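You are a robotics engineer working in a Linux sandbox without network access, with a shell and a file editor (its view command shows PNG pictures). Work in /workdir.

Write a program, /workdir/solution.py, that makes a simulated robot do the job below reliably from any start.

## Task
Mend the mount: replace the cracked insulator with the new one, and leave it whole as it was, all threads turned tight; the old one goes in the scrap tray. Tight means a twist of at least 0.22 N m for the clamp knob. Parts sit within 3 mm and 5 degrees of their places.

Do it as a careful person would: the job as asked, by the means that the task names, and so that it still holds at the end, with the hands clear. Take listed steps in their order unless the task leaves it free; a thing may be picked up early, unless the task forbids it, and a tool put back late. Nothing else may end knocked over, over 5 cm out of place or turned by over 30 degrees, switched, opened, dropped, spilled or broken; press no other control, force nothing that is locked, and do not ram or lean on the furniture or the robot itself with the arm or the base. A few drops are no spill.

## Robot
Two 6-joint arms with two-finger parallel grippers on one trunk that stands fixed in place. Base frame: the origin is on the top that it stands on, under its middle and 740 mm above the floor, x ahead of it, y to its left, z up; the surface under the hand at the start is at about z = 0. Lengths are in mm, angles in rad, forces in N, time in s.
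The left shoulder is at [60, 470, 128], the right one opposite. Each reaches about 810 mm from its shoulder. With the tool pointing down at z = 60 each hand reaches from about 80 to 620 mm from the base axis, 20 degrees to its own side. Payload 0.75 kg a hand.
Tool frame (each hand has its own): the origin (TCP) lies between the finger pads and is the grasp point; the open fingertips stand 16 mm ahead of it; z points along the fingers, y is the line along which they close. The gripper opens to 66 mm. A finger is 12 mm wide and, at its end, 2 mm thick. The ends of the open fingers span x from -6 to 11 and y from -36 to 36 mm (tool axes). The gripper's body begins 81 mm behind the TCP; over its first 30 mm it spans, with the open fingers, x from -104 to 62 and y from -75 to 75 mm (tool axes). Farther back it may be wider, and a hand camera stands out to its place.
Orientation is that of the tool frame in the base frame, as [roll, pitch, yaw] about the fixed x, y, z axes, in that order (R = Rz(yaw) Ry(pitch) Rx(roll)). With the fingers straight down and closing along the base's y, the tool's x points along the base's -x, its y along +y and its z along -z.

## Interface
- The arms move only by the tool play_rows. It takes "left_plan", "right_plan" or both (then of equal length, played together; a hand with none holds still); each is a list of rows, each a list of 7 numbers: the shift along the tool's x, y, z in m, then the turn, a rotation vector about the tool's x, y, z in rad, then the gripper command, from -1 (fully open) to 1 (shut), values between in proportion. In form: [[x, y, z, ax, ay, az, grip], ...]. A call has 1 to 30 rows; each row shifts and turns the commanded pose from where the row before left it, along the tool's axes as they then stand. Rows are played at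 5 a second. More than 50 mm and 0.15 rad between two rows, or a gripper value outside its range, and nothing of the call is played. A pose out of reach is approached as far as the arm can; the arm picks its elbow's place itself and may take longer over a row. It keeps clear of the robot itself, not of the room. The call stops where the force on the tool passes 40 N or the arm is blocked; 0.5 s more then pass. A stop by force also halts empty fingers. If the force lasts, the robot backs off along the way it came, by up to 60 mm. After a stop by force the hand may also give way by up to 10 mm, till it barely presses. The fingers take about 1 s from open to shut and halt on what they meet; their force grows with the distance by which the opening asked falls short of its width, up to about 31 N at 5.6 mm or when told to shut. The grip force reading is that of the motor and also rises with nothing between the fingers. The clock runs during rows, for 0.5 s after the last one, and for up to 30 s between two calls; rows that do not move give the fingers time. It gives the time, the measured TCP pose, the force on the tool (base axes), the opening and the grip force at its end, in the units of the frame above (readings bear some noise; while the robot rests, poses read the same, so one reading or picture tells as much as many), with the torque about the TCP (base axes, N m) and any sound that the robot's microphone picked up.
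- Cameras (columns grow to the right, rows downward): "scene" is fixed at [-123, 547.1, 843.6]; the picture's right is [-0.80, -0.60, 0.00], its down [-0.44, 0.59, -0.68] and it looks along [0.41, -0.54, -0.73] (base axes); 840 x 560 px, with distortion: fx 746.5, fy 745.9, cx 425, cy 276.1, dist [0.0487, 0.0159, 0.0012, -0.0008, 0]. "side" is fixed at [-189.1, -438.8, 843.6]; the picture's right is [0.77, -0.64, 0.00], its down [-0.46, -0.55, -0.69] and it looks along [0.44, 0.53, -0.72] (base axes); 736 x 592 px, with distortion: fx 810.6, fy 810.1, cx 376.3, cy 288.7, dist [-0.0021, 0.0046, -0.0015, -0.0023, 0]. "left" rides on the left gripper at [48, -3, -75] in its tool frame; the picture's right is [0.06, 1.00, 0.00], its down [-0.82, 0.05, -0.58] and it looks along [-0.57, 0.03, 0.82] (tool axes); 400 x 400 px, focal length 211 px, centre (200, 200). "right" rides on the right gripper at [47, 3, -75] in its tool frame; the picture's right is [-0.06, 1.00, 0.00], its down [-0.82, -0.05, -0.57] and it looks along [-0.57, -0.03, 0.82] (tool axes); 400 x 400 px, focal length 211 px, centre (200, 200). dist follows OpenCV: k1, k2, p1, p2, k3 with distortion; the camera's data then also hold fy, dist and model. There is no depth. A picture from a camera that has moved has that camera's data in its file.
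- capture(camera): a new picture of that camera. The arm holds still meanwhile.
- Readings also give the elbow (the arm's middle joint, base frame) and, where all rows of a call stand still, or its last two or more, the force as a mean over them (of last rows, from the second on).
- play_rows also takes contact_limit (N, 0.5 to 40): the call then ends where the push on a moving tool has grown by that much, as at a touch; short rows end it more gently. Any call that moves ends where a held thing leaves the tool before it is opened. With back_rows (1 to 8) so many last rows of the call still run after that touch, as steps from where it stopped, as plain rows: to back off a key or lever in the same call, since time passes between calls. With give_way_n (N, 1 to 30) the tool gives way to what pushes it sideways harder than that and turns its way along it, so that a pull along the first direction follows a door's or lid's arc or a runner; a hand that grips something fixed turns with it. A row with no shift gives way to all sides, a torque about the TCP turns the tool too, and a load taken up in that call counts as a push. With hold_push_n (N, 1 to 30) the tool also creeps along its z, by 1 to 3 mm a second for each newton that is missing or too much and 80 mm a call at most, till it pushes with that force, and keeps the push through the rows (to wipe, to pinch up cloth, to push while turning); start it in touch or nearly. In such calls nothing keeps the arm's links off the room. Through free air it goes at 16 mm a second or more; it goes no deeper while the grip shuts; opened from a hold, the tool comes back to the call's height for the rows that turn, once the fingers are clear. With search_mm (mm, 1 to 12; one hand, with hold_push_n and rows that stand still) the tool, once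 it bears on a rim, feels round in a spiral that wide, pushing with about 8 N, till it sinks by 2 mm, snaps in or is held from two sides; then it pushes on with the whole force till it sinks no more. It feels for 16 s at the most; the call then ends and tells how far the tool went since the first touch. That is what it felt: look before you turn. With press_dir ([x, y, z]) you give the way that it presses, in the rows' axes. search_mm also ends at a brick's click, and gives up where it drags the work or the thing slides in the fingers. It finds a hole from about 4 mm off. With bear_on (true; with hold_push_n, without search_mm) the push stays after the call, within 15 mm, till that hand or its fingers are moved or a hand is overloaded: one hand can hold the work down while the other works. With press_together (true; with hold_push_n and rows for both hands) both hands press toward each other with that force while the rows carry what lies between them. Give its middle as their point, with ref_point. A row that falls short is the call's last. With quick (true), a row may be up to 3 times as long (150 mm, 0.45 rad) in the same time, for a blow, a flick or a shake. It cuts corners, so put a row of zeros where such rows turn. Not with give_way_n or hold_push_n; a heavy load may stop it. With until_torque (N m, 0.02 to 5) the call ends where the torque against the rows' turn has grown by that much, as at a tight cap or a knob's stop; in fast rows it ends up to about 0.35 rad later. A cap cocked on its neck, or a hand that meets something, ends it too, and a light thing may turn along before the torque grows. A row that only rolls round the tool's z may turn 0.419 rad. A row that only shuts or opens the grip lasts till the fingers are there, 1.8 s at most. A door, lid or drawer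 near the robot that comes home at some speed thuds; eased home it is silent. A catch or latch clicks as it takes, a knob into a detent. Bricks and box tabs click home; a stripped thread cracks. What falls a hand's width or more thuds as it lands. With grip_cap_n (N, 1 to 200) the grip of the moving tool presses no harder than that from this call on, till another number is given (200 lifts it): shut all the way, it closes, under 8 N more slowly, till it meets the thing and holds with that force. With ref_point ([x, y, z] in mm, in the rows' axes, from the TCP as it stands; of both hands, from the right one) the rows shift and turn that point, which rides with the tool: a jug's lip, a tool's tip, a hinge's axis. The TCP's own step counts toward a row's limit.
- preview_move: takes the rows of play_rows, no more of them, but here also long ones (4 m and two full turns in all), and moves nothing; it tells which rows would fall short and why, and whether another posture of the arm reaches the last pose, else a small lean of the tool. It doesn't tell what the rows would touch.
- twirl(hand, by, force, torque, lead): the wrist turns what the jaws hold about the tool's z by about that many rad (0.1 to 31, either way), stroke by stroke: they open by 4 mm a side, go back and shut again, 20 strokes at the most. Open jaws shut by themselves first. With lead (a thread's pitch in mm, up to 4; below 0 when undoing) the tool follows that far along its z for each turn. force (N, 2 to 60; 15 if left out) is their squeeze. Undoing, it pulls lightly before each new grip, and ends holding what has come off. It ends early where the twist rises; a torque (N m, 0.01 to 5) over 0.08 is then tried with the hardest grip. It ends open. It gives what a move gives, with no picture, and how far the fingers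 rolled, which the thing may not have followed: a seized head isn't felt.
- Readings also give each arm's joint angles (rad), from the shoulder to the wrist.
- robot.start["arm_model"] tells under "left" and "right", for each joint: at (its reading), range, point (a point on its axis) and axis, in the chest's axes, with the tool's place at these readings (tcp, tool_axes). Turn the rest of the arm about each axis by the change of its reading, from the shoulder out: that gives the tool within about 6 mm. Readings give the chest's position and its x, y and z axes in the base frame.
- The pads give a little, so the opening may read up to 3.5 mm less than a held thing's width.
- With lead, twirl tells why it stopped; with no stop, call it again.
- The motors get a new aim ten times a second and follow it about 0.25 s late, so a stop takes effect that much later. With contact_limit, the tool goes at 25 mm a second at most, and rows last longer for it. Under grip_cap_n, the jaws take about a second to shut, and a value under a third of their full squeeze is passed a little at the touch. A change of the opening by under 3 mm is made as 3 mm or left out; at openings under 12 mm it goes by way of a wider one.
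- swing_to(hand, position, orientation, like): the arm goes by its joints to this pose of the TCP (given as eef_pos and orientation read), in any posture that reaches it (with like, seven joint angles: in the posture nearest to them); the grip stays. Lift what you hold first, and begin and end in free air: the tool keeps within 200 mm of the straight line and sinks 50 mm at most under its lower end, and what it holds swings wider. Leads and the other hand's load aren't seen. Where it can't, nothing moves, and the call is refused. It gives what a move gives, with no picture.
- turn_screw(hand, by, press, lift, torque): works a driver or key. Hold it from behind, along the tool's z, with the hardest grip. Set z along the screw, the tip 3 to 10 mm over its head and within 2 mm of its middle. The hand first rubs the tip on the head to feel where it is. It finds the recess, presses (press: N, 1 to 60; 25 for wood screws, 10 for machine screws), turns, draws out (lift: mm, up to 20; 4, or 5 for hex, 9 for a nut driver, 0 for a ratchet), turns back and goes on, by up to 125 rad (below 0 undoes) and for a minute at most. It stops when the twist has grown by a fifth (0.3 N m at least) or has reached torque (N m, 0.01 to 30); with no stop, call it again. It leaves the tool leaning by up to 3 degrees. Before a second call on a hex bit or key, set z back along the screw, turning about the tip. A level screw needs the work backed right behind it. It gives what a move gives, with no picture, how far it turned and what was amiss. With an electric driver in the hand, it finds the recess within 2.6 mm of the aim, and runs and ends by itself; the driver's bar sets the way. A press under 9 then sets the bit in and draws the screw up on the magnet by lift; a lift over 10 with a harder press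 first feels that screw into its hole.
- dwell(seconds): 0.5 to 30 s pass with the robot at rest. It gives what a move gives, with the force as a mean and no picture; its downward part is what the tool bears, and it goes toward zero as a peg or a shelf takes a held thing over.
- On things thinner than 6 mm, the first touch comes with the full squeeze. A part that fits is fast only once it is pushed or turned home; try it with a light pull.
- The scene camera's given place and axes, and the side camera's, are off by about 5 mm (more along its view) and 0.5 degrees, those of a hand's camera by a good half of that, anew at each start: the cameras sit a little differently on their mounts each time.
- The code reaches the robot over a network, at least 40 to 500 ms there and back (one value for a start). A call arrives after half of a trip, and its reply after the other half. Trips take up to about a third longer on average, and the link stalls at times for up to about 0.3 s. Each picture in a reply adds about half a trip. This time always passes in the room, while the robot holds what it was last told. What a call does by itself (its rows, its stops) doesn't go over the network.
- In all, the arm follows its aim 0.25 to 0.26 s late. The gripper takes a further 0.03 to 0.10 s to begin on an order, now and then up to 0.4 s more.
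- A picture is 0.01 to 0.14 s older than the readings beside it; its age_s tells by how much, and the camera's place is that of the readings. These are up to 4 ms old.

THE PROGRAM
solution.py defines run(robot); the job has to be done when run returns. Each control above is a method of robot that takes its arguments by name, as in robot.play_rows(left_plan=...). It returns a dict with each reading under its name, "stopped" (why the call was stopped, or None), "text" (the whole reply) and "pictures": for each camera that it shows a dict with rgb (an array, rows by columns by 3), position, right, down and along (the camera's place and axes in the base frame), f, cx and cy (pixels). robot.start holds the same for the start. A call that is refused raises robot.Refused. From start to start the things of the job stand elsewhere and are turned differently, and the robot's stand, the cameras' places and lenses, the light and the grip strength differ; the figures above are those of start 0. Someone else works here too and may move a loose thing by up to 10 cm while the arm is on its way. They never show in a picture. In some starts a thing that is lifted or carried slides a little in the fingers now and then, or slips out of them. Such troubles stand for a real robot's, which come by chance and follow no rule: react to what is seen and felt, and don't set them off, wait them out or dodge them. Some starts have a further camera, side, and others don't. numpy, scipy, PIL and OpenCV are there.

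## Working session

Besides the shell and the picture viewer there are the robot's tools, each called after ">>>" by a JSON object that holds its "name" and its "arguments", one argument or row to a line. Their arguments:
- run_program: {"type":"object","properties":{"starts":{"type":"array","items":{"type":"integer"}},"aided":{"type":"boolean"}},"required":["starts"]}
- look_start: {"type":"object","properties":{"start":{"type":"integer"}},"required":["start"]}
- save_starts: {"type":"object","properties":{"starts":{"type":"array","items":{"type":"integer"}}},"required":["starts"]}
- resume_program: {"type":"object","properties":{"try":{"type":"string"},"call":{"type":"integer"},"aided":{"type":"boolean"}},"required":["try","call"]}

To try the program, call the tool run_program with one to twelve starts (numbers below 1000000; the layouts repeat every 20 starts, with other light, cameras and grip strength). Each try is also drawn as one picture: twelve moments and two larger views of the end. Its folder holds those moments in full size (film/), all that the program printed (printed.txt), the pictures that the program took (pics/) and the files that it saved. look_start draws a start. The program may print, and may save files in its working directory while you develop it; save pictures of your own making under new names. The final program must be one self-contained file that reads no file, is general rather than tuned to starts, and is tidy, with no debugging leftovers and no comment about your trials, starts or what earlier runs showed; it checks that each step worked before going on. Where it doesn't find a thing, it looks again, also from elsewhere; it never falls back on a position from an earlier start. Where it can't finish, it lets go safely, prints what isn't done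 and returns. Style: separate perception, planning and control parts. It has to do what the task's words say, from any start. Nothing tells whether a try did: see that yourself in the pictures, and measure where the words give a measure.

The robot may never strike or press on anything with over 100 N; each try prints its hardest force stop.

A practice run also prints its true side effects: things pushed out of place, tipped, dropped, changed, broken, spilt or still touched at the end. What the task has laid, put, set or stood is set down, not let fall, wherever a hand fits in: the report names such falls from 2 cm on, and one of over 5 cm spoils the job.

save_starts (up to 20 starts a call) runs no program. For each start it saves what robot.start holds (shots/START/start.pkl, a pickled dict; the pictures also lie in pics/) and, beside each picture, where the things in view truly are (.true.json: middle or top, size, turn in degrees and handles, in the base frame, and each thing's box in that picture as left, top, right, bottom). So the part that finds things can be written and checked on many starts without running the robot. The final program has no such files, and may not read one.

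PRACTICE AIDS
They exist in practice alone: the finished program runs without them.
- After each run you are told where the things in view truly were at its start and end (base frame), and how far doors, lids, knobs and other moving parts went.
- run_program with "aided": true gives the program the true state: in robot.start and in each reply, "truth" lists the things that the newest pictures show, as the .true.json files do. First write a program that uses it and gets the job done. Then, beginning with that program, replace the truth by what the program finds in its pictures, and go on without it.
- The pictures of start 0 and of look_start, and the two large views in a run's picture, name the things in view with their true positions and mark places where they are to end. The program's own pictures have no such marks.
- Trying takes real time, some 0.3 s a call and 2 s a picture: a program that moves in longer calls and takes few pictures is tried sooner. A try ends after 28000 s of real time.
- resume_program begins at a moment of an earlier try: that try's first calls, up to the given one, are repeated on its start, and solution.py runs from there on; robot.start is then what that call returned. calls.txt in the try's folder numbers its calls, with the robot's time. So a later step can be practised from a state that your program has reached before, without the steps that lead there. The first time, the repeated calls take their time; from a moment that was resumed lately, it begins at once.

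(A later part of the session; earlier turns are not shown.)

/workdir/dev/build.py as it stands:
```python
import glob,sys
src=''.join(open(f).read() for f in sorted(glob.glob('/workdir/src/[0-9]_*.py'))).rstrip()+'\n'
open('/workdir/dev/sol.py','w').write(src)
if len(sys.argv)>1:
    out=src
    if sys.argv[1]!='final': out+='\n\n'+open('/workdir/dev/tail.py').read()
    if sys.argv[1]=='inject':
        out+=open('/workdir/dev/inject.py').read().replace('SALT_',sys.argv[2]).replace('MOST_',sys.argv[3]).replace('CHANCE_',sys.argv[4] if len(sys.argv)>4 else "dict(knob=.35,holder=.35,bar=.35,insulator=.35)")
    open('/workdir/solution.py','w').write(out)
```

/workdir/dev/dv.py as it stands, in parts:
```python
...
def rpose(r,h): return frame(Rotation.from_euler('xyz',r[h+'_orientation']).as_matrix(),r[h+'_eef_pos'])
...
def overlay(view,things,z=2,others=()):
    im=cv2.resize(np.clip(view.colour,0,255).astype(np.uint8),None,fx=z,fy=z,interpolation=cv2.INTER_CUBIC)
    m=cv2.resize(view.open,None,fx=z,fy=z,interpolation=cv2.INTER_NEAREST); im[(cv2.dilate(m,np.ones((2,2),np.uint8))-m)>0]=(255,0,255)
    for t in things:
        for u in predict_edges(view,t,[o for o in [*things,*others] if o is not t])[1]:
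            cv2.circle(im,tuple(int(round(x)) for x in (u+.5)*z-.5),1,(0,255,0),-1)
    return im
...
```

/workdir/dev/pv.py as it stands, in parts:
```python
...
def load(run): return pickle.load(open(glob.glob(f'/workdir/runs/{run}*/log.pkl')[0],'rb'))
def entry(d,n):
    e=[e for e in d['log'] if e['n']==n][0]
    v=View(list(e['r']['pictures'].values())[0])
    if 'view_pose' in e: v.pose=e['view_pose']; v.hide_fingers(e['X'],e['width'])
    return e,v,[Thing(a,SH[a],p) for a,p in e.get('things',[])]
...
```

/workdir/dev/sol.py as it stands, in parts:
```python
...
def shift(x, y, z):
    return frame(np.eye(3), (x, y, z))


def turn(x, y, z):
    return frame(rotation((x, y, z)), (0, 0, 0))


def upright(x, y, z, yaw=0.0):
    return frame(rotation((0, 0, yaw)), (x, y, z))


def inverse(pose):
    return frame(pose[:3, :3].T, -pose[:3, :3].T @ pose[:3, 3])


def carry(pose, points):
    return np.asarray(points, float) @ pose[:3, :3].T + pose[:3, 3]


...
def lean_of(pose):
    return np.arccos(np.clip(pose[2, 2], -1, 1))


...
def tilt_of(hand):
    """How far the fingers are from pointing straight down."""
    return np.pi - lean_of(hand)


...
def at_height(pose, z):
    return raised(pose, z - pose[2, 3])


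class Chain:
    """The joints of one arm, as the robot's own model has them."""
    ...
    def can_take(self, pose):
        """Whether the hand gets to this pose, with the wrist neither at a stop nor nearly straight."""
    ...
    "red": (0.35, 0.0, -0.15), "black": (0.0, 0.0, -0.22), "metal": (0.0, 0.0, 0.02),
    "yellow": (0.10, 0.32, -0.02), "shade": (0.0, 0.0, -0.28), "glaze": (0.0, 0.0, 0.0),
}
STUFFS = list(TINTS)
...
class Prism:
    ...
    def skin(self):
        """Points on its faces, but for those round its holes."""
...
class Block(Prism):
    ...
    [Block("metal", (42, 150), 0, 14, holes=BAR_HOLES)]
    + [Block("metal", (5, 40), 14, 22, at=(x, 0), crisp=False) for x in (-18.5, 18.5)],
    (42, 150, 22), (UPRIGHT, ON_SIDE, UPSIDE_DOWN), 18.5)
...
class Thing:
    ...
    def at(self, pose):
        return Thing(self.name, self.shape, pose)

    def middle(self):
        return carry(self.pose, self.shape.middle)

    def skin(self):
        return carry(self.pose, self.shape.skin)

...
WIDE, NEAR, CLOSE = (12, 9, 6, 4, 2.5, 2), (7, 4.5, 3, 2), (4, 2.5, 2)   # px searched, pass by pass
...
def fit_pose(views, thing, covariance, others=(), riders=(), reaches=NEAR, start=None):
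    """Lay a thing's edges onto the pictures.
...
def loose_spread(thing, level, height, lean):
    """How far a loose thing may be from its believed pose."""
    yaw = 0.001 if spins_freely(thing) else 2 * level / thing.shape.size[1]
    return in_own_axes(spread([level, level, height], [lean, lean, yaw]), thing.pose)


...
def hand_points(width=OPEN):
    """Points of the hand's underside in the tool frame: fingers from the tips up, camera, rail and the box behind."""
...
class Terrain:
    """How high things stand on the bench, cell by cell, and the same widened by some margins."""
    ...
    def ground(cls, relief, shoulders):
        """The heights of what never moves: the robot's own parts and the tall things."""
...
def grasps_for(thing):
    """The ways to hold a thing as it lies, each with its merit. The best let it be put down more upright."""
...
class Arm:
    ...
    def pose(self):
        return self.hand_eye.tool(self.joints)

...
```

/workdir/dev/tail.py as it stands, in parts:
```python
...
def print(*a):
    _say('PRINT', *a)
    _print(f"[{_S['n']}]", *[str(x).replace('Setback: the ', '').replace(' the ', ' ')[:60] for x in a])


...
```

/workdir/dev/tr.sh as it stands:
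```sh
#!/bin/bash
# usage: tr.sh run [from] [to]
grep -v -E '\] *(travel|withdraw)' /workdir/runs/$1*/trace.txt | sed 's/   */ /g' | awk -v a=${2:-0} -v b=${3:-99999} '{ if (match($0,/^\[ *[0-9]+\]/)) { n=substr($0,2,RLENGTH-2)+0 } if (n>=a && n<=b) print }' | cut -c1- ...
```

>>> {"name": "run_program", "arguments": {
  "starts": [0,3,6,10,14,19],
  "aided": true
}}

```text
start 0: the program ran to its end; ended at 1556 s after 742 calls; force stops 0; side effects: none; picture: runs/020_start0/film.png
truly, at the start (base frame, mm): insulator middle [173.0, 208.0, 23.0], turned -57.0 degrees; insulator middle [230.0, -5.0, 38.0], turned -90.0 degrees; copper feed bar middle [230.0, 50.0, 64.0], turned -90.0 degrees; electrode holder middle [230.0, 50.0, 79.0], turned -90.0 degrees; clamp knob middle [230.0, 105.0, 94.0], turned -90.0 degrees; clamp knob middle [230.0, -5.0, 94.0], turned -90.0 degrees; cracked insulator middle [230.0, 105.0, 38.0], turned -90.0 degrees; scrap tray top [339.0, -162.0, 4.0], turned -119.0 degrees; scrap tray middle [339.0, -162.0, 18.0], turned -119.0 degrees; leaflet middle [454.0, 168.0, 133.0], turned -90.0 degrees
truly, at the end (base frame, mm): insulator middle [229.0, 105.0, 38.0], turned -72.0 degrees; insulator middle [230.0, -5.0, 38.0], turned -90.0 degrees; copper feed bar middle [230.0, 50.0, 64.0], turned -90.0 degrees; electrode holder middle [230.0, 49.0, 79.0], turned 90.0 degrees; clamp knob middle [230.0, 105.0, 94.0], turned -98.0 degrees; clamp knob middle [230.0, -5.0, 94.0], turned -136.0 degrees; cracked insulator middle [339.0, -162.0, 27.0], turned 60.0 degrees; scrap tray top [339.0, -161.0, 4.0], turned -119.0 degrees; leaflet middle [480.0, 154.0, 133.0], turned -96.0 degrees; scrap tray middle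 [339.0, -161.0, 18.0], turned -119.0 degrees
[63] DROP right knob row 22
[64] right knob slipped out of fingers.
[171] DROP holder row 5
[172] holder slipped out of fingers.
[202] holder leaves fingers less room than it seemed.
[228] holder leaves fingers less room than it seemed.
[252] holder leaves fingers less room than it seemed.
[278] holder leaves fingers less room than it seemed.
[337] DROP holder row 12
[338] holder slipped out of fingers.
[679] The right knob is tight: wrist read 0.44 N m.
[738] The left knob is tight: wrist read 0.41 N m.
[742] The mount is mended, and cracked insulator is in scrap tray.
[742] calls 742 cpu 113

start 3: the program ran to its end; ended at 483 s after 226 calls; force stops 0; side effects: none; picture: runs/020_start3/film.png
truly, at the start (base frame, mm): insulator middle [136.0, 242.0, 23.0], turned -79.0 degrees; insulator middle [230.0, 95.0, 38.0], turned -90.0 degrees; copper feed bar middle [230.0, 150.0, 64.0], turned -90.0 degrees; electrode holder middle [230.0, 150.0, 79.0], turned -90.0 degrees; clamp knob middle [230.0, 205.0, 94.0], turned -90.0 degrees; clamp knob middle [230.0, 95.0, 94.0], turned -90.0 degrees; cracked insulator middle [230.0, 205.0, 38.0], turned -90.0 degrees; scrap tray top [113.0, -168.0, 4.0], turned -124.0 degrees; leaflet middle [482.0, 27.0, 133.0], turned -87.0 degrees
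truly, at the end (base frame, mm): insulator middle [230.0, 205.0, 38.0], turned -124.0 degrees; insulator middle [230.0, 95.0, 38.0], turned -90.0 degrees; copper feed bar middle [334.0, 222.0, 4.0], turned -66.0 degrees; electrode holder middle [60.0, 178.0, 11.0], turned -90.0 degrees; clamp knob middle [250.0, 310.0, 12.0], turned 132.0 degrees; clamp knob middle [139.0, 137.0, 12.0], turned -128.0 degrees; cracked insulator middle [114.0, -170.0, 27.0], turned 45.0 degrees; scrap tray top [113.0, -167.0, 4.0], turned -124.0 degrees
[56] DROP right knob row 11
[57] right knob slipped out of fingers.
[139] DROP feed bar row 4
[140] feed bar slipped out of fingers.
[220] feed bar leaves fingers less room than it seemed.
[223] Stopped: feed bar lies where fingers cannot get at it. Not d
[226] calls 226 cpu 41

start 6: the program ran to its end; ended at 256 s after 87 calls; force stops 0; side effects: none; picture: runs/020_start6/film.png
truly, at the start (base frame, mm): insulator middle [250.0, 192.0, 23.0], turned -78.0 degrees; insulator middle [280.0, -55.0, 38.0], turned -90.0 degrees; copper feed bar middle [280.0, 0.0, 64.0], turned -90.0 degrees; electrode holder middle [280.0, 0.0, 79.0], turned -90.0 degrees; clamp knob middle [280.0, 55.0, 94.0], turned -90.0 degrees; clamp knob middle [280.0, -55.0, 94.0], turned -90.0 degrees; cracked insulator middle [280.0, 55.0, 38.0], turned -90.0 degrees; scrap tray top [332.0, -228.0, 4.0], turned -128.0 degrees; scrap tray middle [332.0, -228.0, 18.0], turned -128.0 degrees; leaflet middle [582.0, -28.0, 133.0], turned -99.0 degrees
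truly, at the end (base frame, mm): insulator middle [250.0, 192.0, 23.0], turned -78.0 degrees; insulator middle [280.0, -55.0, 38.0], turned -90.0 degrees; copper feed bar middle [280.0, 0.0, 64.0], turned -90.0 degrees; electrode holder middle [280.0, 0.0, 79.0], turned -90.0 degrees; clamp knob middle [280.0, 55.0, 94.0], turned -90.0 degrees; clamp knob middle [-43.0, -119.0, 16.0], turned 150.0 degrees; cracked insulator middle [280.0, 55.0, 38.0], turned -90.0 degrees; scrap tray top [332.0, -228.0, 4.0], turned -128.0 degrees; scrap tray middle [332.0, -228.0, 18.0], turned -128.0 degrees
[61] DROP right knob row 9
[62] right knob slipped out of fingers.
[84] Stopped: right knob lies where fingers cannot get at it. Not
[87] calls 87 cpu 71

start 10: the program ran to its end; ended at 887 s after 430 calls; force stops 0; side effects: none; picture: runs/020_start10/film.png
truly, at the start (base frame, mm): insulator middle [161.0, 177.0, 23.0], turned 114.0 degrees; insulator middle [280.0, 45.0, 38.0], turned -90.0 degrees; copper feed bar middle [280.0, 100.0, 64.0], turned -90.0 degrees; electrode holder middle [280.0, 100.0, 79.0], turned -90.0 degrees; clamp knob middle [280.0, 155.0, 94.0], turned -90.0 degrees; clamp knob middle [280.0, 45.0, 94.0], turned -90.0 degrees; cracked insulator middle [280.0, 155.0, 38.0], turned -90.0 degrees; scrap tray top [137.0, -99.0, 4.0], turned -79.0 degrees; leaflet middle [591.0, 156.0, 133.0], turned -101.0 degrees
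truly, at the end (base frame, mm): insulator middle [281.0, 155.0, 38.0], turned 54.0 degrees; insulator middle [280.0, 45.0, 38.0], turned -90.0 degrees; copper feed bar middle [280.0, 100.0, 64.0], turned -90.0 degrees; electrode holder middle [279.0, 100.0, 79.0], turned -90.0 degrees; clamp knob middle [280.0, 155.0, 94.0], turned 70.0 degrees; clamp knob middle [280.0, 45.0, 94.0], turned 66.0 degrees; cracked insulator middle [136.0, -57.0, 27.0], turned 1.0 degrees; scrap tray top [137.0, -99.0, 4.0], turned -79.0 degrees
[52] DROP right knob row 28
[54] right knob slipped out of fingers.
[172] cracked insulator is not where it was.
[196] DROP cracked insulator row 4
[197] cracked insulator slipped out of fingers.
[346] The right knob is tight: wrist read 0.42 N m.
[356] DROP left knob row 5
[357] left knob slipped out of fingers.
[426] The left knob is tight: wrist read 0.44 N m.
[430] The mount is mended, and cracked insulator is in scrap tray.
[430] calls 430 cpu 75

start 14: the program ran to its end; ended at 1178 s after 526 calls; force stops 0; side effects: none; picture: runs/020_start14/film.png
truly, at the start (base frame, mm): insulator middle [54.0, 194.0, 23.0], turned -74.0 degrees; insulator middle [230.0, -5.0, 38.0], turned -90.0 degrees; copper feed bar middle [230.0, 50.0, 64.0], turned -90.0 degrees; electrode holder middle [230.0, 50.0, 79.0], turned -90.0 degrees; clamp knob middle [230.0, 105.0, 94.0], turned -90.0 degrees; clamp knob middle [230.0, -5.0, 94.0], turned -90.0 degrees; cracked insulator middle [230.0, 105.0, 38.0], turned -90.0 degrees; scrap tray top [189.0, -200.0, 4.0], turned -101.0 degrees; leaflet middle [440.0, -52.0, 133.0], turned -84.0 degrees; scrap tray middle [189.0, -200.0, 18.0], turned -101.0 degrees
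truly, at the end (base frame, mm): insulator middle [230.0, 105.0, 38.0], turned -74.0 degrees; insulator middle [230.0, -5.0, 38.0], turned -90.0 degrees; copper feed bar middle [230.0, 50.0, 64.0], turned -90.0 degrees; electrode holder middle [230.0, 49.0, 79.0], turned -90.0 degrees; clamp knob middle [230.0, 105.0, 94.0], turned -4.0 degrees; clamp knob middle [230.0, -5.0, 94.0], turned -2.0 degrees; cracked insulator middle [190.0, -202.0, 27.0], turned 75.0 degrees; scrap tray top [189.0, -200.0, 4.0], turned -101.0 degrees; scrap tray middle [189.0, -200.0, 18.0], turned -101.0 degrees
[217] DROP new insulator row 7
[218] new insulator slipped out of fingers.
[438] The right knob is tight: wrist read 0.48 N m.
[522] The left knob is tight: wrist read 0.45 N m.
[526] The mount is mended, and cracked insulator is in scrap tray.
[526] calls 526 cpu 91

start 19: the program ran to its end; ended at 1172 s after 503 calls; force stops 0; side effects: none; picture: runs/020_start19/film.png
truly, at the start (base frame, mm): insulator middle [181.0, 272.0, 23.0], turned -6.0 degrees; insulator middle [130.0, -5.0, 38.0], turned -90.0 degrees; copper feed bar middle [130.0, 50.0, 64.0], turned -90.0 degrees; electrode holder middle [130.0, 50.0, 79.0], turned -90.0 degrees; clamp knob middle [130.0, 105.0, 94.0], turned -90.0 degrees; clamp knob middle [130.0, -5.0, 94.0], turned -90.0 degrees; cracked insulator middle [130.0, 105.0, 38.0], turned -90.0 degrees; scrap tray top [36.0, -259.0, 4.0], turned -72.0 degrees
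truly, at the end (base frame, mm): insulator middle [130.0, 105.0, 38.0], turned 8.0 degrees; insulator middle [130.0, -5.0, 38.0], turned -90.0 degrees; copper feed bar middle [129.0, 51.0, 64.0], turned -90.0 degrees; electrode holder middle [213.0, 167.0, 14.0], turned -21.0 degrees; clamp knob middle [115.0, 189.0, 16.0], turned -58.0 degrees; clamp knob middle [51.0, 200.0, 12.0], turned 161.0 degrees; cracked insulator middle [28.0, -265.0, 27.0], turned -89.0 degrees; scrap tray top [27.0, -255.0, 4.0], turned -71.0 degrees; scrap tray middle [27.0, -255.0, 18.0], turned -71.0 degrees
[111] DROP left knob row 21
[112] left knob slipped out of fingers.
[207] DROP cracked insulator row 9
[208] cracked insulator slipped out of fingers.
[326] feed bar is not where it was.
[342] feed bar had to be pushed free.
[355] feed bar leaves fingers less room than it seemed.
[364] feed bar had to be pushed free.
[377] feed bar leaves fingers less room than it seemed.
[387] feed bar had to be pushed free.
[469] DROP holder row 5
[470] holder slipped out of fingers.
[500] Stopped: holder lies where fingers cannot get at it. Not don
[503] calls 503 cpu 397
```

```bash
cd /workdir && cat > dev/ts.sh <<'E'
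#!/bin/bash
/workdir/dev/tr.sh $1 $2 $3 | grep -v -E "look (left|right)|on_studs False|^ |find |put_on|take_off|get_clear|RAISED|\] reach|roll" | sed 's/stopped in row//; s/; the commanded pose.*//; s/ foot / f/; s/ tilt / t/' | cut -c1-${4:-170}
E
chmod +x dev/ts.sh; dev/ts.sh 020_start0 170 372
```

```text
[171] park left
[171] PRINT DROP holder row 5
[172] PRINT Setback: the holder slipped out of the fingers.
[176] spot holder True (250.2 179.4 28.0 yaw -151 lean 173.7) TRUE 246.0 184.1 f0.0 t10 yaw -61.0
[180] EXAMINE holder True (246.8 184.6 27.2 yaw -151 lean 171.0) middle [247.1 182.9 16.3] TRUE 246.0 184.1 f0.0 t10 yaw -61.0
[180] GRIP (66.0, '(246.7 185.1 30.3 yaw -61 lean 171.0)')
[180] GRIP None
[180] pick left holder
[180] GRIP (66.0, '(246.7 185.1 30.3 yaw -61 lean 171.0)')
[183] confirm True holder 0.88/141 d 0.0 -1.4 0.5 | -0.8 -1.8 0.1 (246.2 185.8 26.5 yaw -151 lean 169.5) TRUE 246.0 184.1 f0.0 t10 yaw -61.0
[186] confirm True holder 0.77/186 d 0.5 -0.4 -0.3 | 0.3 0.0 -0.1 (246.4 186.4 26.7 yaw -151 lean 169.8) TRUE 246.0 184.1 f0.0 t10 yaw -61.0
[190] park left
[192] set_down left (278.0 268.0 22.0 yaw 150 lean 180.0)
[194] press (278.4 269.0 22.8 yaw -120 lean 179.4) e -0.2 0.2 0.2 | -0.1 -0.1 0.4 F 2 -1 3 w 41.4
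[198] confirm True holder 0.90/163 d -0.1 -2.5 5.0 | 0.7 -0.1 1.0 (278.1 270.9 17.0 yaw 149 lean 179.3) TRUE 277.2 267.4 f0.0 t0 yaw -121.0
[198] GRIP (66.0, '(283.2 279.5 16.1 yaw 59 lean 135.7)')
[198] GRIP None
[198] pick left holder
[198] GRIP (66.0, '(283.2 279.5 16.1 yaw 59 lean 135.7)')
[202] confirm True holder 0.87/187 d 0.2 0.8 1.7 | -0.1 0.1 0.1 (277.9 270.2 15.2 yaw 149 lean 179.9) TRUE 277.2 267.4 f0.0 t0 yaw -121.0
[202] PRINT Setback: the holder leaves the fingers less room than it seemed.
[205] GRIP (66.0, '(277.9 270.2 18.4 yaw -121 lean 179.9)')
[205] GRIP None
[205] pick left holder
[205] GRIP (66.0, '(277.9 270.2 18.4 yaw -121 lean 179.9)')
[208] confirm True holder 0.84/157 d -0.1 -0.8 -0.4 | -0.2 0.0 0.0 (278.3 270.9 15.6 yaw 149 lean 179.8) TRUE 277.2 267.4 f0.0 t0 yaw -121.0
[211] confirm True holder 0.73/178 d -0.1 -1.1 0.0 | -0.2 0.1 -0.1 (278.7 272.0 15.6 yaw 149 lean 179.7) TRUE 277.2 267.4 f0.0 t0 yaw -121.0
[215] park left
[217] set_down left (278.0 268.0 22.0 yaw 150 lean 180.0)
[220] press (277.7 268.0 22.9 yaw -120 lean 179.8) e -0.8 0.7 -1.7 | 0.1 0.1 0.1 F 1 -1 3 w 41.4
[224] confirm True holder 0.81/147 d -0.7 -0.0 4.6 | 0.9 -0.0 0.2 (276.5 269.1 17.4 yaw 150 lean 179.1) TRUE 275.3 265.4 f0.0 t0 yaw -121.0
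[224] GRIP (66.0, '(281.5 277.8 16.5 yaw 60 lean 135.9)')
[224] GRIP None
[224] pick left holder
[224] GRIP (66.0, '(281.5 277.8 16.5 yaw 60 lean 135.9)')
[228] confirm True holder 0.90/193 d 0.2 1.2 6.5 | 0.1 0.1 0.2 (276.2 268.2 15.5 yaw 150 lean 179.9) TRUE 275.3 265.4 f0.0 t0 yaw -121.0
[228] PRINT Setback: the holder leaves the fingers less room than it seemed.
[231] GRIP (66.0, '(276.2 268.2 18.7 yaw -120 lean 179.9)')
[231] GRIP None
[231] pick left holder
[231] GRIP (66.0, '(276.2 268.2 18.7 yaw -120 lean 179.9)')
[233] confirm True holder 0.83/158 d 0.1 -0.7 -0.0 | -0.1 0.0 0.0 (276.7 268.8 15.6 yaw 150 lean 179.9) TRUE 275.3 265.4 f0.0 t0 yaw -121.0
[236] confirm True holder 0.73/177 d 0.1 -1.2 0.1 | -0.3 0.1 -0.1 (277.4 269.7 15.4 yaw 150 lean 179.7) TRUE 275.3 265.4 f0.0 t0 yaw -121.0
[240] park left
[242] set_down left (278.0 268.0 22.0 yaw 150 lean 180.0)
[244] press (277.9 268.4 23.8 yaw -120 lean 179.8) e -1.1 0.1 -0.1 | -0.3 0.2 0.3 F 1 -2 3 w 41.4
[248] confirm True holder 0.81/140 d -1.1 -0.2 4.2 | 1.0 -0.0 -0.4 (275.6 268.8 17.8 yaw 151 lean 179.0) TRUE 274.3 265.4 f0.0 t0 yaw -120.0
[248] GRIP (66.0, '(280.6 277.5 16.9 yaw 61 lean 136.0)')
[248] GRIP None
[248] pick left holder
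[248] GRIP (66.0, '(280.6 277.5 16.9 yaw 61 lean 136.0)')
[252] confirm True holder 0.93/199 d 0.3 1.5 6.6 | 0.1 0.1 0.1 (275.3 267.4 15.4 yaw 151 lean 179.8) TRUE 274.3 265.4 f0.0 t0 yaw -120.0
[252] PRINT Setback: the holder leaves the fingers less room than it seemed.
[255] GRIP (66.0, '(275.3 267.4 18.5 yaw -119 lean 179.8)')
[255] GRIP None
[255] pick left holder
[255] GRIP (66.0, '(275.3 267.4 18.5 yaw -119 lean 179.8)')
[258] confirm True holder 0.85/163 d -0.1 -0.9 -0.2 | -0.2 0.0 0.0 (275.6 268.3 15.6 yaw 151 lean 179.8) TRUE 274.3 265.4 f0.0 t0 yaw -120.0
[261] confirm True holder 0.75/181 d 0.0 -0.9 0.3 | -0.3 -0.0 -0.1 (276.1 269.0 15.3 yaw 151 lean 179.7) TRUE 274.3 265.4 f0.0 t0 yaw -120.0
[266] park left
[268] set_down left (278.0 268.0 22.0 yaw 150 lean 180.0)
[270] press (277.3 267.3 23.2 yaw -120 lean 179.8) e 0.7 -1.5 -1.0 | 0.1 -0.1 -0.6 F 3 -1 1 w 41.4
[274] confirm True holder 0.89/157 d -0.1 -0.1 4.7 | 0.8 0.0 0.2 (278.1 266.3 17.3 yaw 149 lean 179.2) TRUE 277.3 262.4 f0.0 t0 yaw -121.0
[274] GRIP (66.0, '(283.2 274.9 16.4 yaw 59 lean 135.8)')
[274] GRIP None
[274] pick left holder
[274] GRIP (66.0, '(283.2 274.9 16.4 yaw 59 lean 135.8)')
[278] confirm True holder 0.93/199 d 0.3 1.2 6.4 | 0.2 0.1 0.1 (277.9 265.2 15.6 yaw 149 lean 179.8) TRUE 277.3 262.4 f0.0 t0 yaw -121.0
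[278] PRINT Setback: the holder leaves the fingers less room than it seemed.
[281] GRIP (66.0, '(277.9 265.2 18.7 yaw -121 lean 179.8)')
[281] GRIP None
[281] pick left holder
[281] GRIP (66.0, '(277.9 265.2 18.7 yaw -121 lean 179.8)')
[283] confirm True holder 0.82/150 d -0.3 -1.0 -0.2 | -0.2 0.0 -0.1 (278.2 266.2 15.8 yaw 149 lean 179.8) TRUE 277.3 262.4 f0.0 t0 yaw -121.0
[286] confirm True holder 0.73/177 d 0.2 -1.3 0.2 | -0.3 -0.1 -0.1 (278.9 267.2 15.6 yaw 149 lean 179.7) TRUE 277.3 262.4 f0.0 t0 yaw -121.0
[290] park left
[292] set_down left (278.0 268.0 22.0 yaw 150 lean 180.0)
[294] press (277.8 268.1 22.8 yaw -120 lean 179.7) e 0.8 1.0 0.1 | -0.1 0.1 0.1 F 1 -2 3 w 41.4
[298] confirm True holder 0.90/165 d -0.4 -0.2 5.0 | 0.5 -0.0 0.4 (279.5 270.1 17.0 yaw 150 lean 179.5) TRUE 278.2 266.4 f0.0 t0 yaw -121.0
[298] GRIP (66.0, '(284.5 278.7 16.1 yaw 60 lean 135.5)')
[298] GRIP None
[298] pick left holder
[298] GRIP (66.0, '(284.5 278.7 16.1 yaw 60 lean 135.5)')
[302] confirm True holder 0.90/196 d 0.1 0.9 6.2 | 0.1 0.1 0.0 (279.2 269.4 15.8 yaw 150 lean 179.9) TRUE 278.2 266.4 f0.0 t0 yaw -121.0
[305] confirm True holder 0.83/272 d 0.0 -0.3 0.3 | -0.3 0.4 -0.1 (279.3 269.6 15.5 yaw 150 lean 179.5) TRUE 278.2 266.4 f0.0 t0 yaw -121.0
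[315] park left
[319] set_down left (268.5 262.5 75.0 yaw -150 lean 90.0)
[322] press (268.4 262.5 82.6 yaw 30 lean 135.3) e 0.9 -1.0 4.6 | 0.4 -0.4 -0.3 F -3 -1 15 w 41.8
[326] confirm True holder 0.78/62 d 0.5 1.8 0.1 | 0.1 0.7 0.1 (269.3 262.2 76.8 yaw -115 lean 90.1) TRUE 271.3 260.4 f0.0 t90 yaw -151.0
[326] GRIP (66.0, '(287.4 272.7 86.8 yaw 30 lean 134.9)')
[326] GRIP None
[326] pick left holder
[326] GRIP (66.0, '(287.4 272.7 86.8 yaw 30 lean 134.9)')
[326] DETOUR (269.9 262.1 202.8 yaw 30 lean 134.6) (269.9 262.1 202.8 yaw 30 lean 180.0) (287.4 272.7 202.8 yaw 30 lean 134.9)
[330] confirm True holder 0.80/59 d -1.3 -0.3 -1.1 | 0.1 -0.6 0.1 (268.9 260.5 74.7 yaw -116 lean 90.1) TRUE 271.3 260.4 f0.0 t90 yaw -151.0
[333] confirm True holder 0.57/96 d 0.2 1.1 0.2 | 0.2 -0.3 0.1 (269.0 260.8 76.1 yaw -84 lean 90.2) TRUE 271.3 260.4 f0.0 t90 yaw -151.0
[337] park left
[337] PRINT DROP holder row 12
[338] PRINT Setback: the holder slipped out of the fingers.
[343] spot holder True (262.2 332.1 22.0 yaw -118 lean 180.0) TRUE 271.3 262.4 f24.0 t90 yaw 150.0
[347] EXAMINE holder True (261.8 332.3 23.0 yaw -118 lean 177.4) middle [261.5 331.9 12.0] TRUE 271.3 262.4 f24.0 t90 yaw 150.0
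[347] GRIP (66.0, '(261.8 332.5 26.2 yaw -28 lean 177.4)')
[347] GRIP None
[347] pick left holder
[347] GRIP (66.0, '(261.8 332.5 26.2 yaw -28 lean 177.4)')
[350] confirm True holder 1.00/192 d -0.1 0.5 0.3 | -0.9 2.0 0.2 (262.1 332.1 22.7 yaw -118 lean 179.2) TRUE 271.3 262.4 f24.0 t90 yaw 150.0
[353] confirm True holder 1.00/245 d 0.3 0.0 -0.8 | -0.3 -0.1 -0.0 (262.3 332.1 22.8 yaw -118 lean 179.7) TRUE 271.3 262.4 f24.0 t90 yaw 150.0
[358] park left
[360] set_down left (266.0 328.0 22.0 yaw -60 lean 180.0)
[362] press (265.7 327.7 22.9 yaw 30 lean 179.8) e 0.5 -0.5 3.3 | 0.1 -0.4 0.0 F -0 2 24 w 41.6
[366] confirm True holder 0.93/167 d 0.1 -0.5 -1.1 | -0.2 0.0 0.3 (266.1 327.4 23.1 yaw -60 lean 179.8) TRUE 265.7 325.3 f0.0 t180 yaw 29.0
[366] GRIP (66.0, '(274.8 332.4 22.2 yaw 30 lean 135.2)')
[366] GRIP None
[366] pick left holder
[366] GRIP (66.0, '(274.8 332.4 22.2 yaw 30 lean 135.2)')
[368] confirm True holder 1.00/221 d 0.0 -0.1 -0.1 | 0.3 -0.1 -0.2 (266.0 327.3 22.1 yaw -60 lean 179.7) TRUE 265.7 325.3 f0.0 t180 yaw 29.0
[371] confirm True holder 0.92/293 d 0.3 0.5 -0.4 | 0.4 0.3 -0.0 (266.3 327.8 22.4 yaw -60 lean 179.5) TRUE 265.7 325.3 f0.0 t180 yaw 29.0
```

```bash
cd /workdir && dev/ts.sh 020_start3 138 156; dev/ts.sh 020_start3 215 230; echo; dev/ts.sh 020_start6 60 90
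```

```text
[139] park left
[139] PRINT DROP feed bar row 4
[140] PRINT Setback: the feed bar slipped out of the fingers.
[146] spot feed bar True (331.5 234.6 11.7 yaw 24 lean 22.3) TRUE 338.1 228.0 f0.0 t180 yaw -66.0
[150] EXAMINE feed bar True (338.9 228.5 0.0 yaw 24 lean 0.0) middle [338.9 228.5 4.0] TRUE 338.1 228.0 f0.0 t180 yaw -66.0
[150] scrap cracked insulator scrap tray
[150] pick left cracked insulator
[215] on_studs True insulator 0.88/52 d -0.4 0.5 -0.2 | 0.0 -0.3 -0.0 (234.0 211.3 15.0 yaw -0 lean 0.0) TRUE 234.0 211.3 f15.0 t0 yaw -124.0
[215] keep_on insulator
[217] on_studs True insulator 1.00/41 d -0.2 -0.4 -0.1 | 0.1 0.1 -0.0 (233.7 101.3 15.0 yaw -0 lean 0.0) TRUE 233.7 101.3 f15.0 t0 yaw -90.0
[217] GRIP None
[217] pick left feed bar
[220] confirm True bar 1.00/194 d -0.7 0.0 -0.5 | -0.2 0.0 -0.2 (338.2 228.2 -0.5 yaw 23 lean 0.2) TRUE 338.1 228.0 f0.0 t180 yaw -66.0
[220] PRINT Setback: the feed bar leaves the fingers less room than it seemed.
[223] GRIP None
[223] GRIP None
[223] pick left feed bar
[223] GRIP None
[223] shove left feed bar
[223] PRINT Stopped: the feed bar lies where the fingers cannot get at it. Not done: put on the feed bar; put on the holder; screw the right knob tight; screw the left kn
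[223] give_up
[226] PRINT calls 226 cpu 41

[ 61] park right
[ 61] PRINT DROP right knob row 9
[ 62] PRINT Setback: the right knob slipped out of the fingers.
[ 67] spot right knob True (270.2 9.1 111.0 yaw -169 lean 90.0) TRUE 274.3 48.9 f82.0 t0 yaw -90.0
[ 72] EXAMINE right knob False (270.2 9.1 111.0 yaw -169 lean 90.0) middle [268.0 20.8 111.0] TRUE 274.3 48.9 f82.0 t0 yaw -90.0
[ 75] spot right knob False (270.2 9.1 111.0 yaw -169 lean 90.0) TRUE 274.3 48.9 f82.0 t0 yaw -90.0
[ 77] spot right knob False (270.2 9.1 111.0 yaw -169 lean 90.0) TRUE 274.3 48.9 f82.0 t0 yaw -90.0
[ 80] spot right knob True (-49.0 -124.3 24.0 yaw -180 lean 180.0) TRUE -47.8 -126.8 f-11.0 t50 yaw 150.0
[ 84] EXAMINE right knob True (-43.6 -134.8 8.4 yaw 28 lean 54.4) middle [-48.2 -126.1 15.4] TRUE -47.8 -126.8 f-11.0 t50 yaw 150.0
[ 84] GRIP None
[ 84] GRIP None
[ 84] pick right right knob
[ 84] GRIP None
[ 84] shove right right knob
[ 84] GRIP None
[ 84] GRIP None
[ 84] GRIP None
[ 84] GRIP None
[ 84] GRIP None
[ 84] GRIP None
[ 84] GRIP None
[ 84] GRIP None
[ 84] GRIP None
[ 84] GRIP None
[ 84] GRIP None
[ 84] GRIP None
[ 84] PRINT Stopped: the right knob lies where the fingers cannot get at it. Not done: take off the right knob; take off the left knob; take off the holder; take off the 
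[ 84] give_up
[ 87] PRINT calls 87 cpu 71
```

```bash
cd /workdir/dev && cat > st.py <<'E'
from pv import *
def state(run,n):
    d=load(run); s=d['start']
    chains={h:Chain(s['arm_model'][h],np.array(s['chest position'])) for h in ('left','right')}
    relief=[e['relief'] for e in d['log'] if 'relief' in e][-1]
    n=[e['n'] for e in d['log'] if 'things' in e and e['n']<=n][-1]
    e,v,T=entry(d,n)
    g=Terrain.ground(relief,[c.shoulder for c in chains.values()])
    return d,chains,relief,g,{t.name+('2' if t.name=='insulator' and k>3 else ''):t for k,t in enumerate(T)},T
def hmap(ter,pts=(),z=1.0):
    h=ter.heights[0]; im=cv2.applyColorMap(np.clip(np.sqrt(h/300)*255,0,255).astype(np.uint8),cv2.COLORMAP_JET)
    for p in pts:
        c=np.round((p[:2]-Terrain.CORNER)/2).astype(int); im[c[0],c[1]]=255
    return im[::-1,::-1]
def truths(d,name):
    last=None
    for e in d['log']:
        for t in e['r'].get('truth') or []:
            if t['name']==name and 'centre' in t:
                k=(t['centre'],t['yaw'],t['tilt'])
                if k!=last: print(e['n'],k); last=k
E
cat > t10.py <<'E'
from st import *
ims=[]
d,ch,rel,g,T,L=state('020_start3',223); t=T['feed bar']; t.pose=upright(338.2,228.2,-.5,np.radians(23))
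ter=Terrain(g,[o for o in L if o is not t])
for gr,m in grasps_for(t):
    h=t.pose@inverse(gr); P=carry(h,hand_points(36)); o=ter.heights[0][tuple(np.round((P[:,:2]-Terrain.CORNER)/2).astype(int).T)]-P[:,2]
    print(m,ch['left'].can_take(h),o.max().round(1),P[o.argmax()].round())
ims.append(hmap(ter,carry(t.pose@inverse(grasps_for(t)[0][0]),hand_points())))
d,ch,rel,g,T,L=state('020_start6',84); t=T['right knob']; t.pose=upright(-43.6,-134.8,8.4,np.radians(28))@turn(np.radians(54.4),0,0); print(t.middle())
ter=Terrain(g,[o for o in L if o is not t])
for gr,m in grasps_for(t):
    h=t.pose@inverse(gr); P=carry(h,hand_points(42)); o=ter.heights[0][tuple(np.round((P[:,:2]-Terrain.CORNER)/2).astype(int).T)]-P[:,2]
    print(m,round(np.degrees(tilt_of(h))),ch['right'].can_take(h),o.max().round(1),P[o.argmax()].round())
ims.append(hmap(ter,t.skin()))
cv2.imwrite('/workdir/v/m.png',np.hstack(ims))
truths(load('020_start0'),'leaflet'); truths(load('020_start19'),'scrap tray')
E
python t10.py
```

```text
0 True 0.7 [421. 224.  85.]
0 True 0.7 [421. 224.  85.]
-60.0 True 43.4 [434. 195.  58.]
-60.0 False 3.3 [352. 241.  -3.]
-60.0 False 0.9 [321. 222.  -1.]
-60.0 True 43.4 [434. 195.  58.]
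[ -39.01926778 -143.41510432   15.38547564]
100 9 False -11.2 [ -18. -138.   11.]
100 9 True -10.4 [ -16. -143.   10.]
0 36 True 466.2 [-108.  -13.   39.]
1 ([454.0, 168.0, 133.0], -90.0, 0)
304 ([460.0, 163.0, 133.0], -92.0, 0)
305 ([461.0, 163.0, 133.0], -92.0, 0)
306 ([464.0, 161.0, 133.0], -93.0, 0)
307 ([465.0, 161.0, 133.0], -93.0, 0)
332 ([475.0, 160.0, 133.0], -95.0, 0)
334 ([476.0, 160.0, 133.0], -95.0, 0)
373 ([480.0, 154.0, 133.0], -96.0, 0)
4 ([36.0, -259.0, 18.0], -72.0, 0)
208 ([34.0, -262.0, 18.0], -71.0, 0)
242 ([34.0, -262.0, 19.0], -71.0, 1)
243 ([32.0, -263.0, 18.0], -71.0, 0)
245 ([30.0, -264.0, 18.0], -71.0, 0)
246 ([29.0, -265.0, 18.0], -71.0, 0)
247 ([30.0, -255.0, 24.0], -71.0, 7)
248 ([27.0, -256.0, 18.0], -71.0, 0)
281 ([27.0, -255.0, 18.0], -71.0, 0)
```

View /workdir/v/m.png

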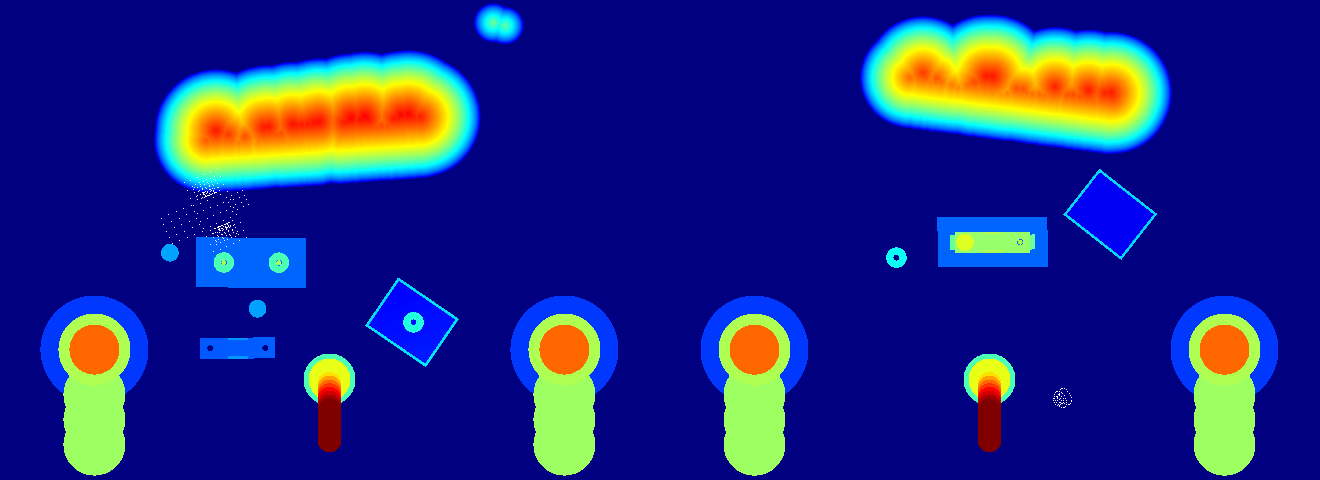

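```bash
cd /workdir/dev && cat > t11.py <<'E'
from st import *
d,ch,rel,g,T,L=state('020_start0',304)
print([t for t in d['start']['truth'] if t['name']=='leaflet'])
print('relief y',rel[:,1].min(),rel[:,1].max(),'z',rel[:,2].min(),rel[:,2].max(), np.linalg.lstsq(np.c_[rel[:,1:],np.ones(len(rel))],rel[:,0],rcond=None)[0])
for e in d['log']:
    if e['n'] in (300,301,303,304,306,307,329,331,332,370,372,373) and 'left_eef_pos' in e['r']:
        p=rpose(e['r'],'left'); print(e['n'],'tcp',p[:3,3].round(),'wrist',carry(p,(0,0,-200)).round(),'box',carry(p,(-104,0,-95)).round(),'cam',carry(p,(62,0,-75)).round(),'elbow',e['r']['left_elbow'],e['r']['left_wrist_force'])
E
python t11.py; ls ../runs/020_start0/film | head -20
```

```text
[{'name': 'leaflet', 'centre': [454.0, 168.0, 133.0], 'size': [420.0, 193.0, 265.0], 'yaw': -90.0, 'tilt': 0, 'foot_top_z': [0.0, 265.0]}]
relief y -38.55104550105305 251.0730700974041 z 66.4411075803593 238.13218653532942 [-3.70537074e-02  5.70668026e-01  3.54693089e+02]
300 tcp [286. 265.  73.] wrist [355. 388. 215.] box [356. 387.  67.] cam [290. 273. 170.] elbow [145.0, 446.0, 421.0] [1.8, -1.6, 2.9]
301 tcp [286. 264.  60.] wrist [357. 385. 203.] box [357. 385.  55.] cam [290. 271. 157.] elbow [156.2, 442.1, 417.2] [-0.2, 0.7, 2.8]
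303 tcp [287. 266.  41.] wrist [358. 387. 184.] box [359. 387.  36.] cam [291. 274. 138.] elbow [170.9, 439.1, 412.0] [1.0, 0.3, 5.4]
304 tcp [285. 265.  15.] wrist [357. 386. 158.] box [357. 386.  10.] cam [289. 273. 112.] elbow [189.9, 433.1, 401.9] [1.1, 0.2, 6.3]
306 tcp [288. 264.  13.] wrist [358. 388. 154.] box [358. 386.   6.] cam [292. 273. 110.] elbow [193.7, 433.0, 400.9] [6.7, 3.4, 11.5]
307 tcp [288. 265.  14.] wrist [358. 388. 155.] box [359. 386.   7.] cam [291. 274. 110.] elbow [193.0, 433.2, 400.9] [8.0, 0.9, 12.8]
329 tcp [290. 260. 194.] wrist [413. 331. 335.] box [412. 329. 187.] cam [298. 265. 291.] elbow [145.9, 435.9, 419.8] [2.3, -0.6, 4.4]
331 tcp [288. 258. 175.] wrist [411. 329. 316.] box [410. 327. 168.] cam [296. 264. 272.] elbow [149.9, 434.0, 418.0] [3.0, -0.2, 4.3]
332 tcp [288. 259.  86.] wrist [412. 329. 228.] box [412. 327.  80.] cam [296. 264. 183.] elbow [185.1, 420.0, 403.1] [0.0, -0.9, 7.6]
370 tcp [277. 320.  23.] wrist [399. 393. 164.] box [398. 391.  16.] cam [285. 325. 120.] elbow [209.1, 436.0, 393.0] [3.2, 0.7, 5.0]
372 tcp [277. 321.  18.] wrist [400. 392. 158.] box [399. 391.  11.] cam [285. 325. 115.] elbow [214.0, 434.1, 390.1] [3.1, 0.3, 3.4]
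373 tcp [277. 320.  18.] wrist [400. 391. 158.] box [398. 391.  11.] cam [285. 325. 115.] elbow [214.0, 434.1, 390.1] [-0.4, -0.3, -0.4]
00_0s.png
01_41s.png
02_113s.png
03_165s.png
04_243s.png
05_353s.png
06_563s.png
07_772s.png
08_951s.png
09_1113s.png
10_1379s.png
11_1556s.png
```

View /workdir/runs/020_start0/film.png

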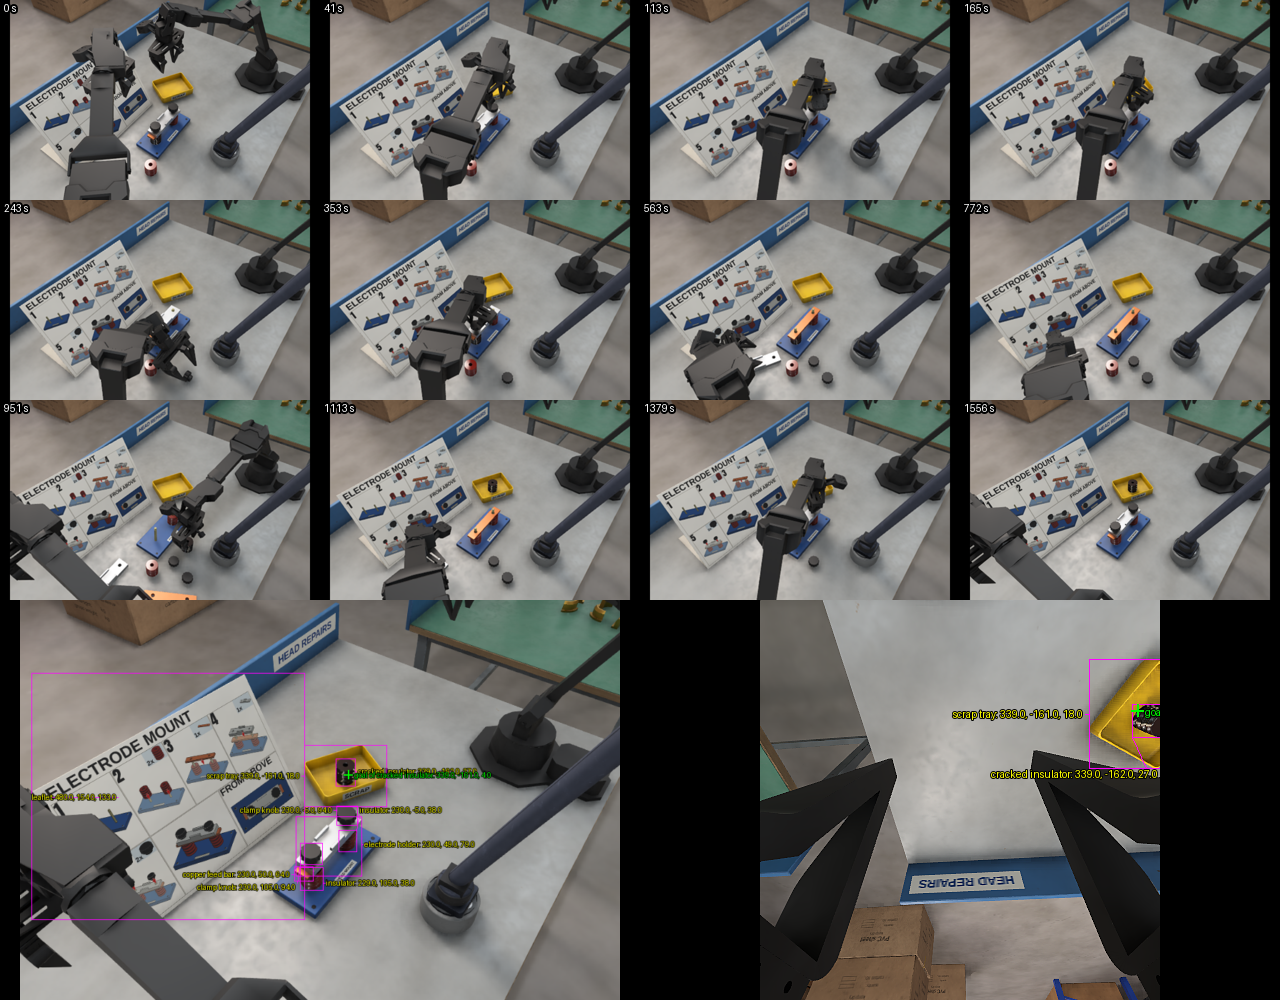

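```bash
cd /workdir/dev && python pv.py z=1.07 020_start0 raw 208 211 202 350 353 330
```

```text
(no output)
```

View /workdir/v/m.png

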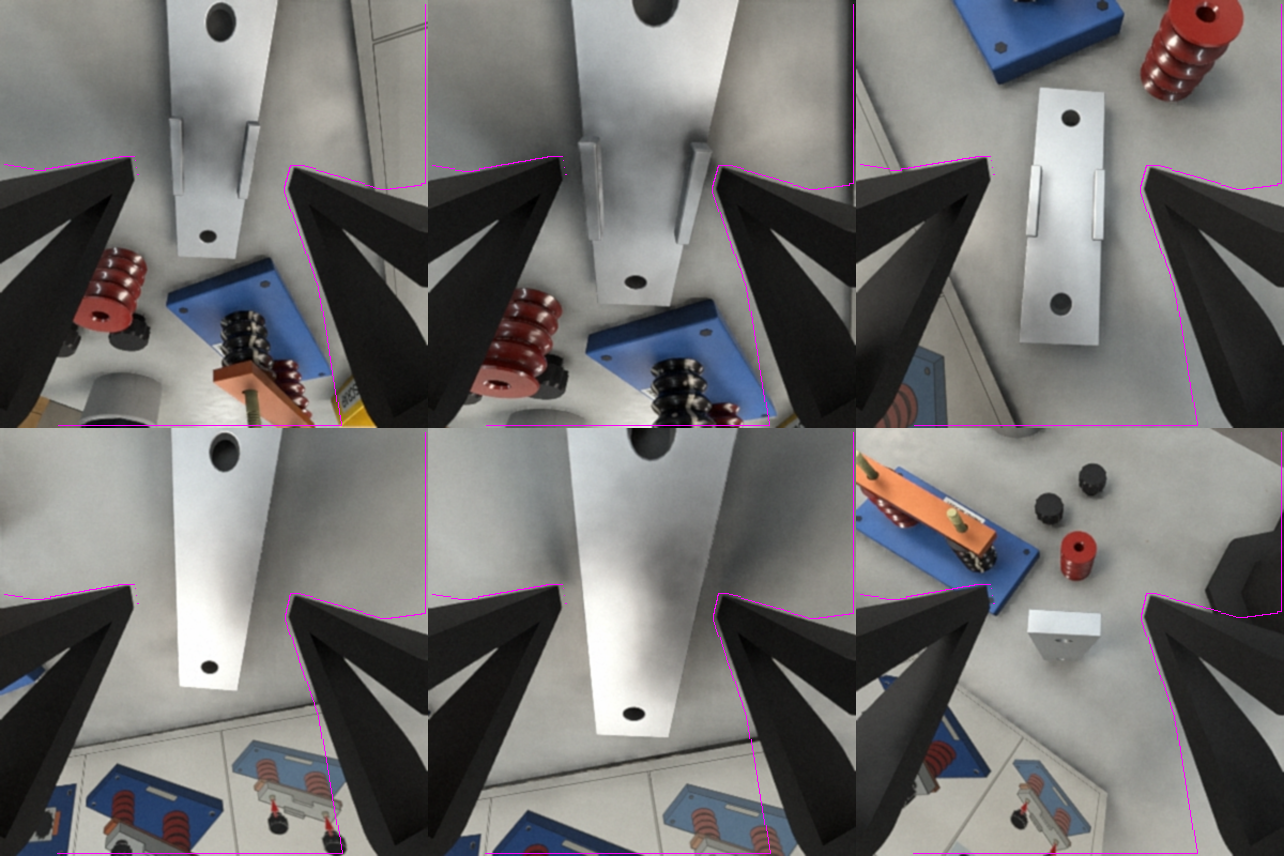

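```bash
cd /workdir && python - <<'E'
exec(open('/dev/stdin').read()) if 0 else None
open('dev/ed.py','w').write('''def sub(p,*pairs):
    p='/workdir/src/'+p
    s=open(p).read()
    for a,b in pairs:
        assert s.count(a)==1,(p,a,s.count(a))
        s=s.replace(a,b)
    open(p,'w').write(s)
def cut(p,start,end,new):
    p='/workdir/src/'+p
    s=open(p).read()
    assert s.count(start)==1,(start,s.count(start))
    a=s.index(start); b=s.index(end,a) if end else len(s)
    open(p,'w').write(s[:a]+new+s[b:])
''')
E
cd dev && python - <<'E'
from ed import *
sub('1_shapes.py',
('"glaze": (0.0, 0.0, 0.0),\n','"glaze": (0.0, 0.0, 0.0), "lip": (0.0, 0.0, -0.02),\n'),
('Block("metal", (5, 40), 14, 22, at=(x, 0), crisp=False)','Block("lip", (5, 40), 14, 22, at=(x, 0), ends="metal")'))
E
python build.py && cat > t12.py <<'E'
from pv import *
import sol
d=load('020_start0'); ims=[]
for n in (176,178,180,183,186,198,202,208,211,343,345,347,350,353,366,368,371):
    e,v,T=entry(d,n)
    if n in(176,178,180): T=entry(d,183)[2]
    if n in(343,345,347): T=entry(d,350)[2]
    t=[t for t in T if t.name=='holder'][0]; others=[o for o in T if o is not t]
    p=t.pose
    if 190<n<300: p=at_height(p,15)
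    out=[]
    for q in (p@shift(0,0,14)@turn(np.pi,0,0),p):
        th=t.at(q); f=fit_pose([v],th,loose_spread(th,6,6,0.05),others,reaches=WIDE)
        out.append(f'lean {np.degrees(lean_of(f.pose)):.0f} {f.support:.2f}/{f.count}')
        if n in(208,211,202) and len(out)==1: ims.append(overlay(v,[t.at(f.pose)],2,others)[:600,200:630])
    print(n,out)
cv2.imwrite('/workdir/v/m.png',np.hstack(ims)[...,::-1])
E
python t12.py
```

```text
176 ['lean 9 0.91/90', 'lean 174 0.92/81']
178 ['lean 12 1.00/111', 'lean 169 0.95/99']
180 ['lean 10 0.77/110', 'lean 169 0.86/88']
183 ['lean 11 0.96/189', 'lean 169 0.88/142']
186 ['lean 10 0.86/319', 'lean 170 0.77/186']
198 ['lean 1 0.99/195', 'lean 180 0.90/165']
202 ['lean 1 1.00/226', 'lean 180 0.86/185']
208 ['lean 0 0.99/206', 'lean 180 0.84/158']
211 ['lean 1 0.82/309', 'lean 180 0.74/180']
343 ['lean 1 1.00/106', 'lean 179 1.00/106']
345 ['lean 2 0.93/121', 'lean 179 0.96/122']
347 ['lean 0 0.76/133', 'lean 162 0.64/89']
350 ['lean 1 0.77/165', 'lean 179 1.00/192']
353 ['lean 0 0.55/210', 'lean 180 1.00/245']
366 ['lean 1 0.62/138', 'lean 180 0.92/165']
368 ['lean 1 0.83/196', 'lean 180 1.00/222']
371 ['lean 1 0.62/278', 'lean 179 0.92/293']
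```

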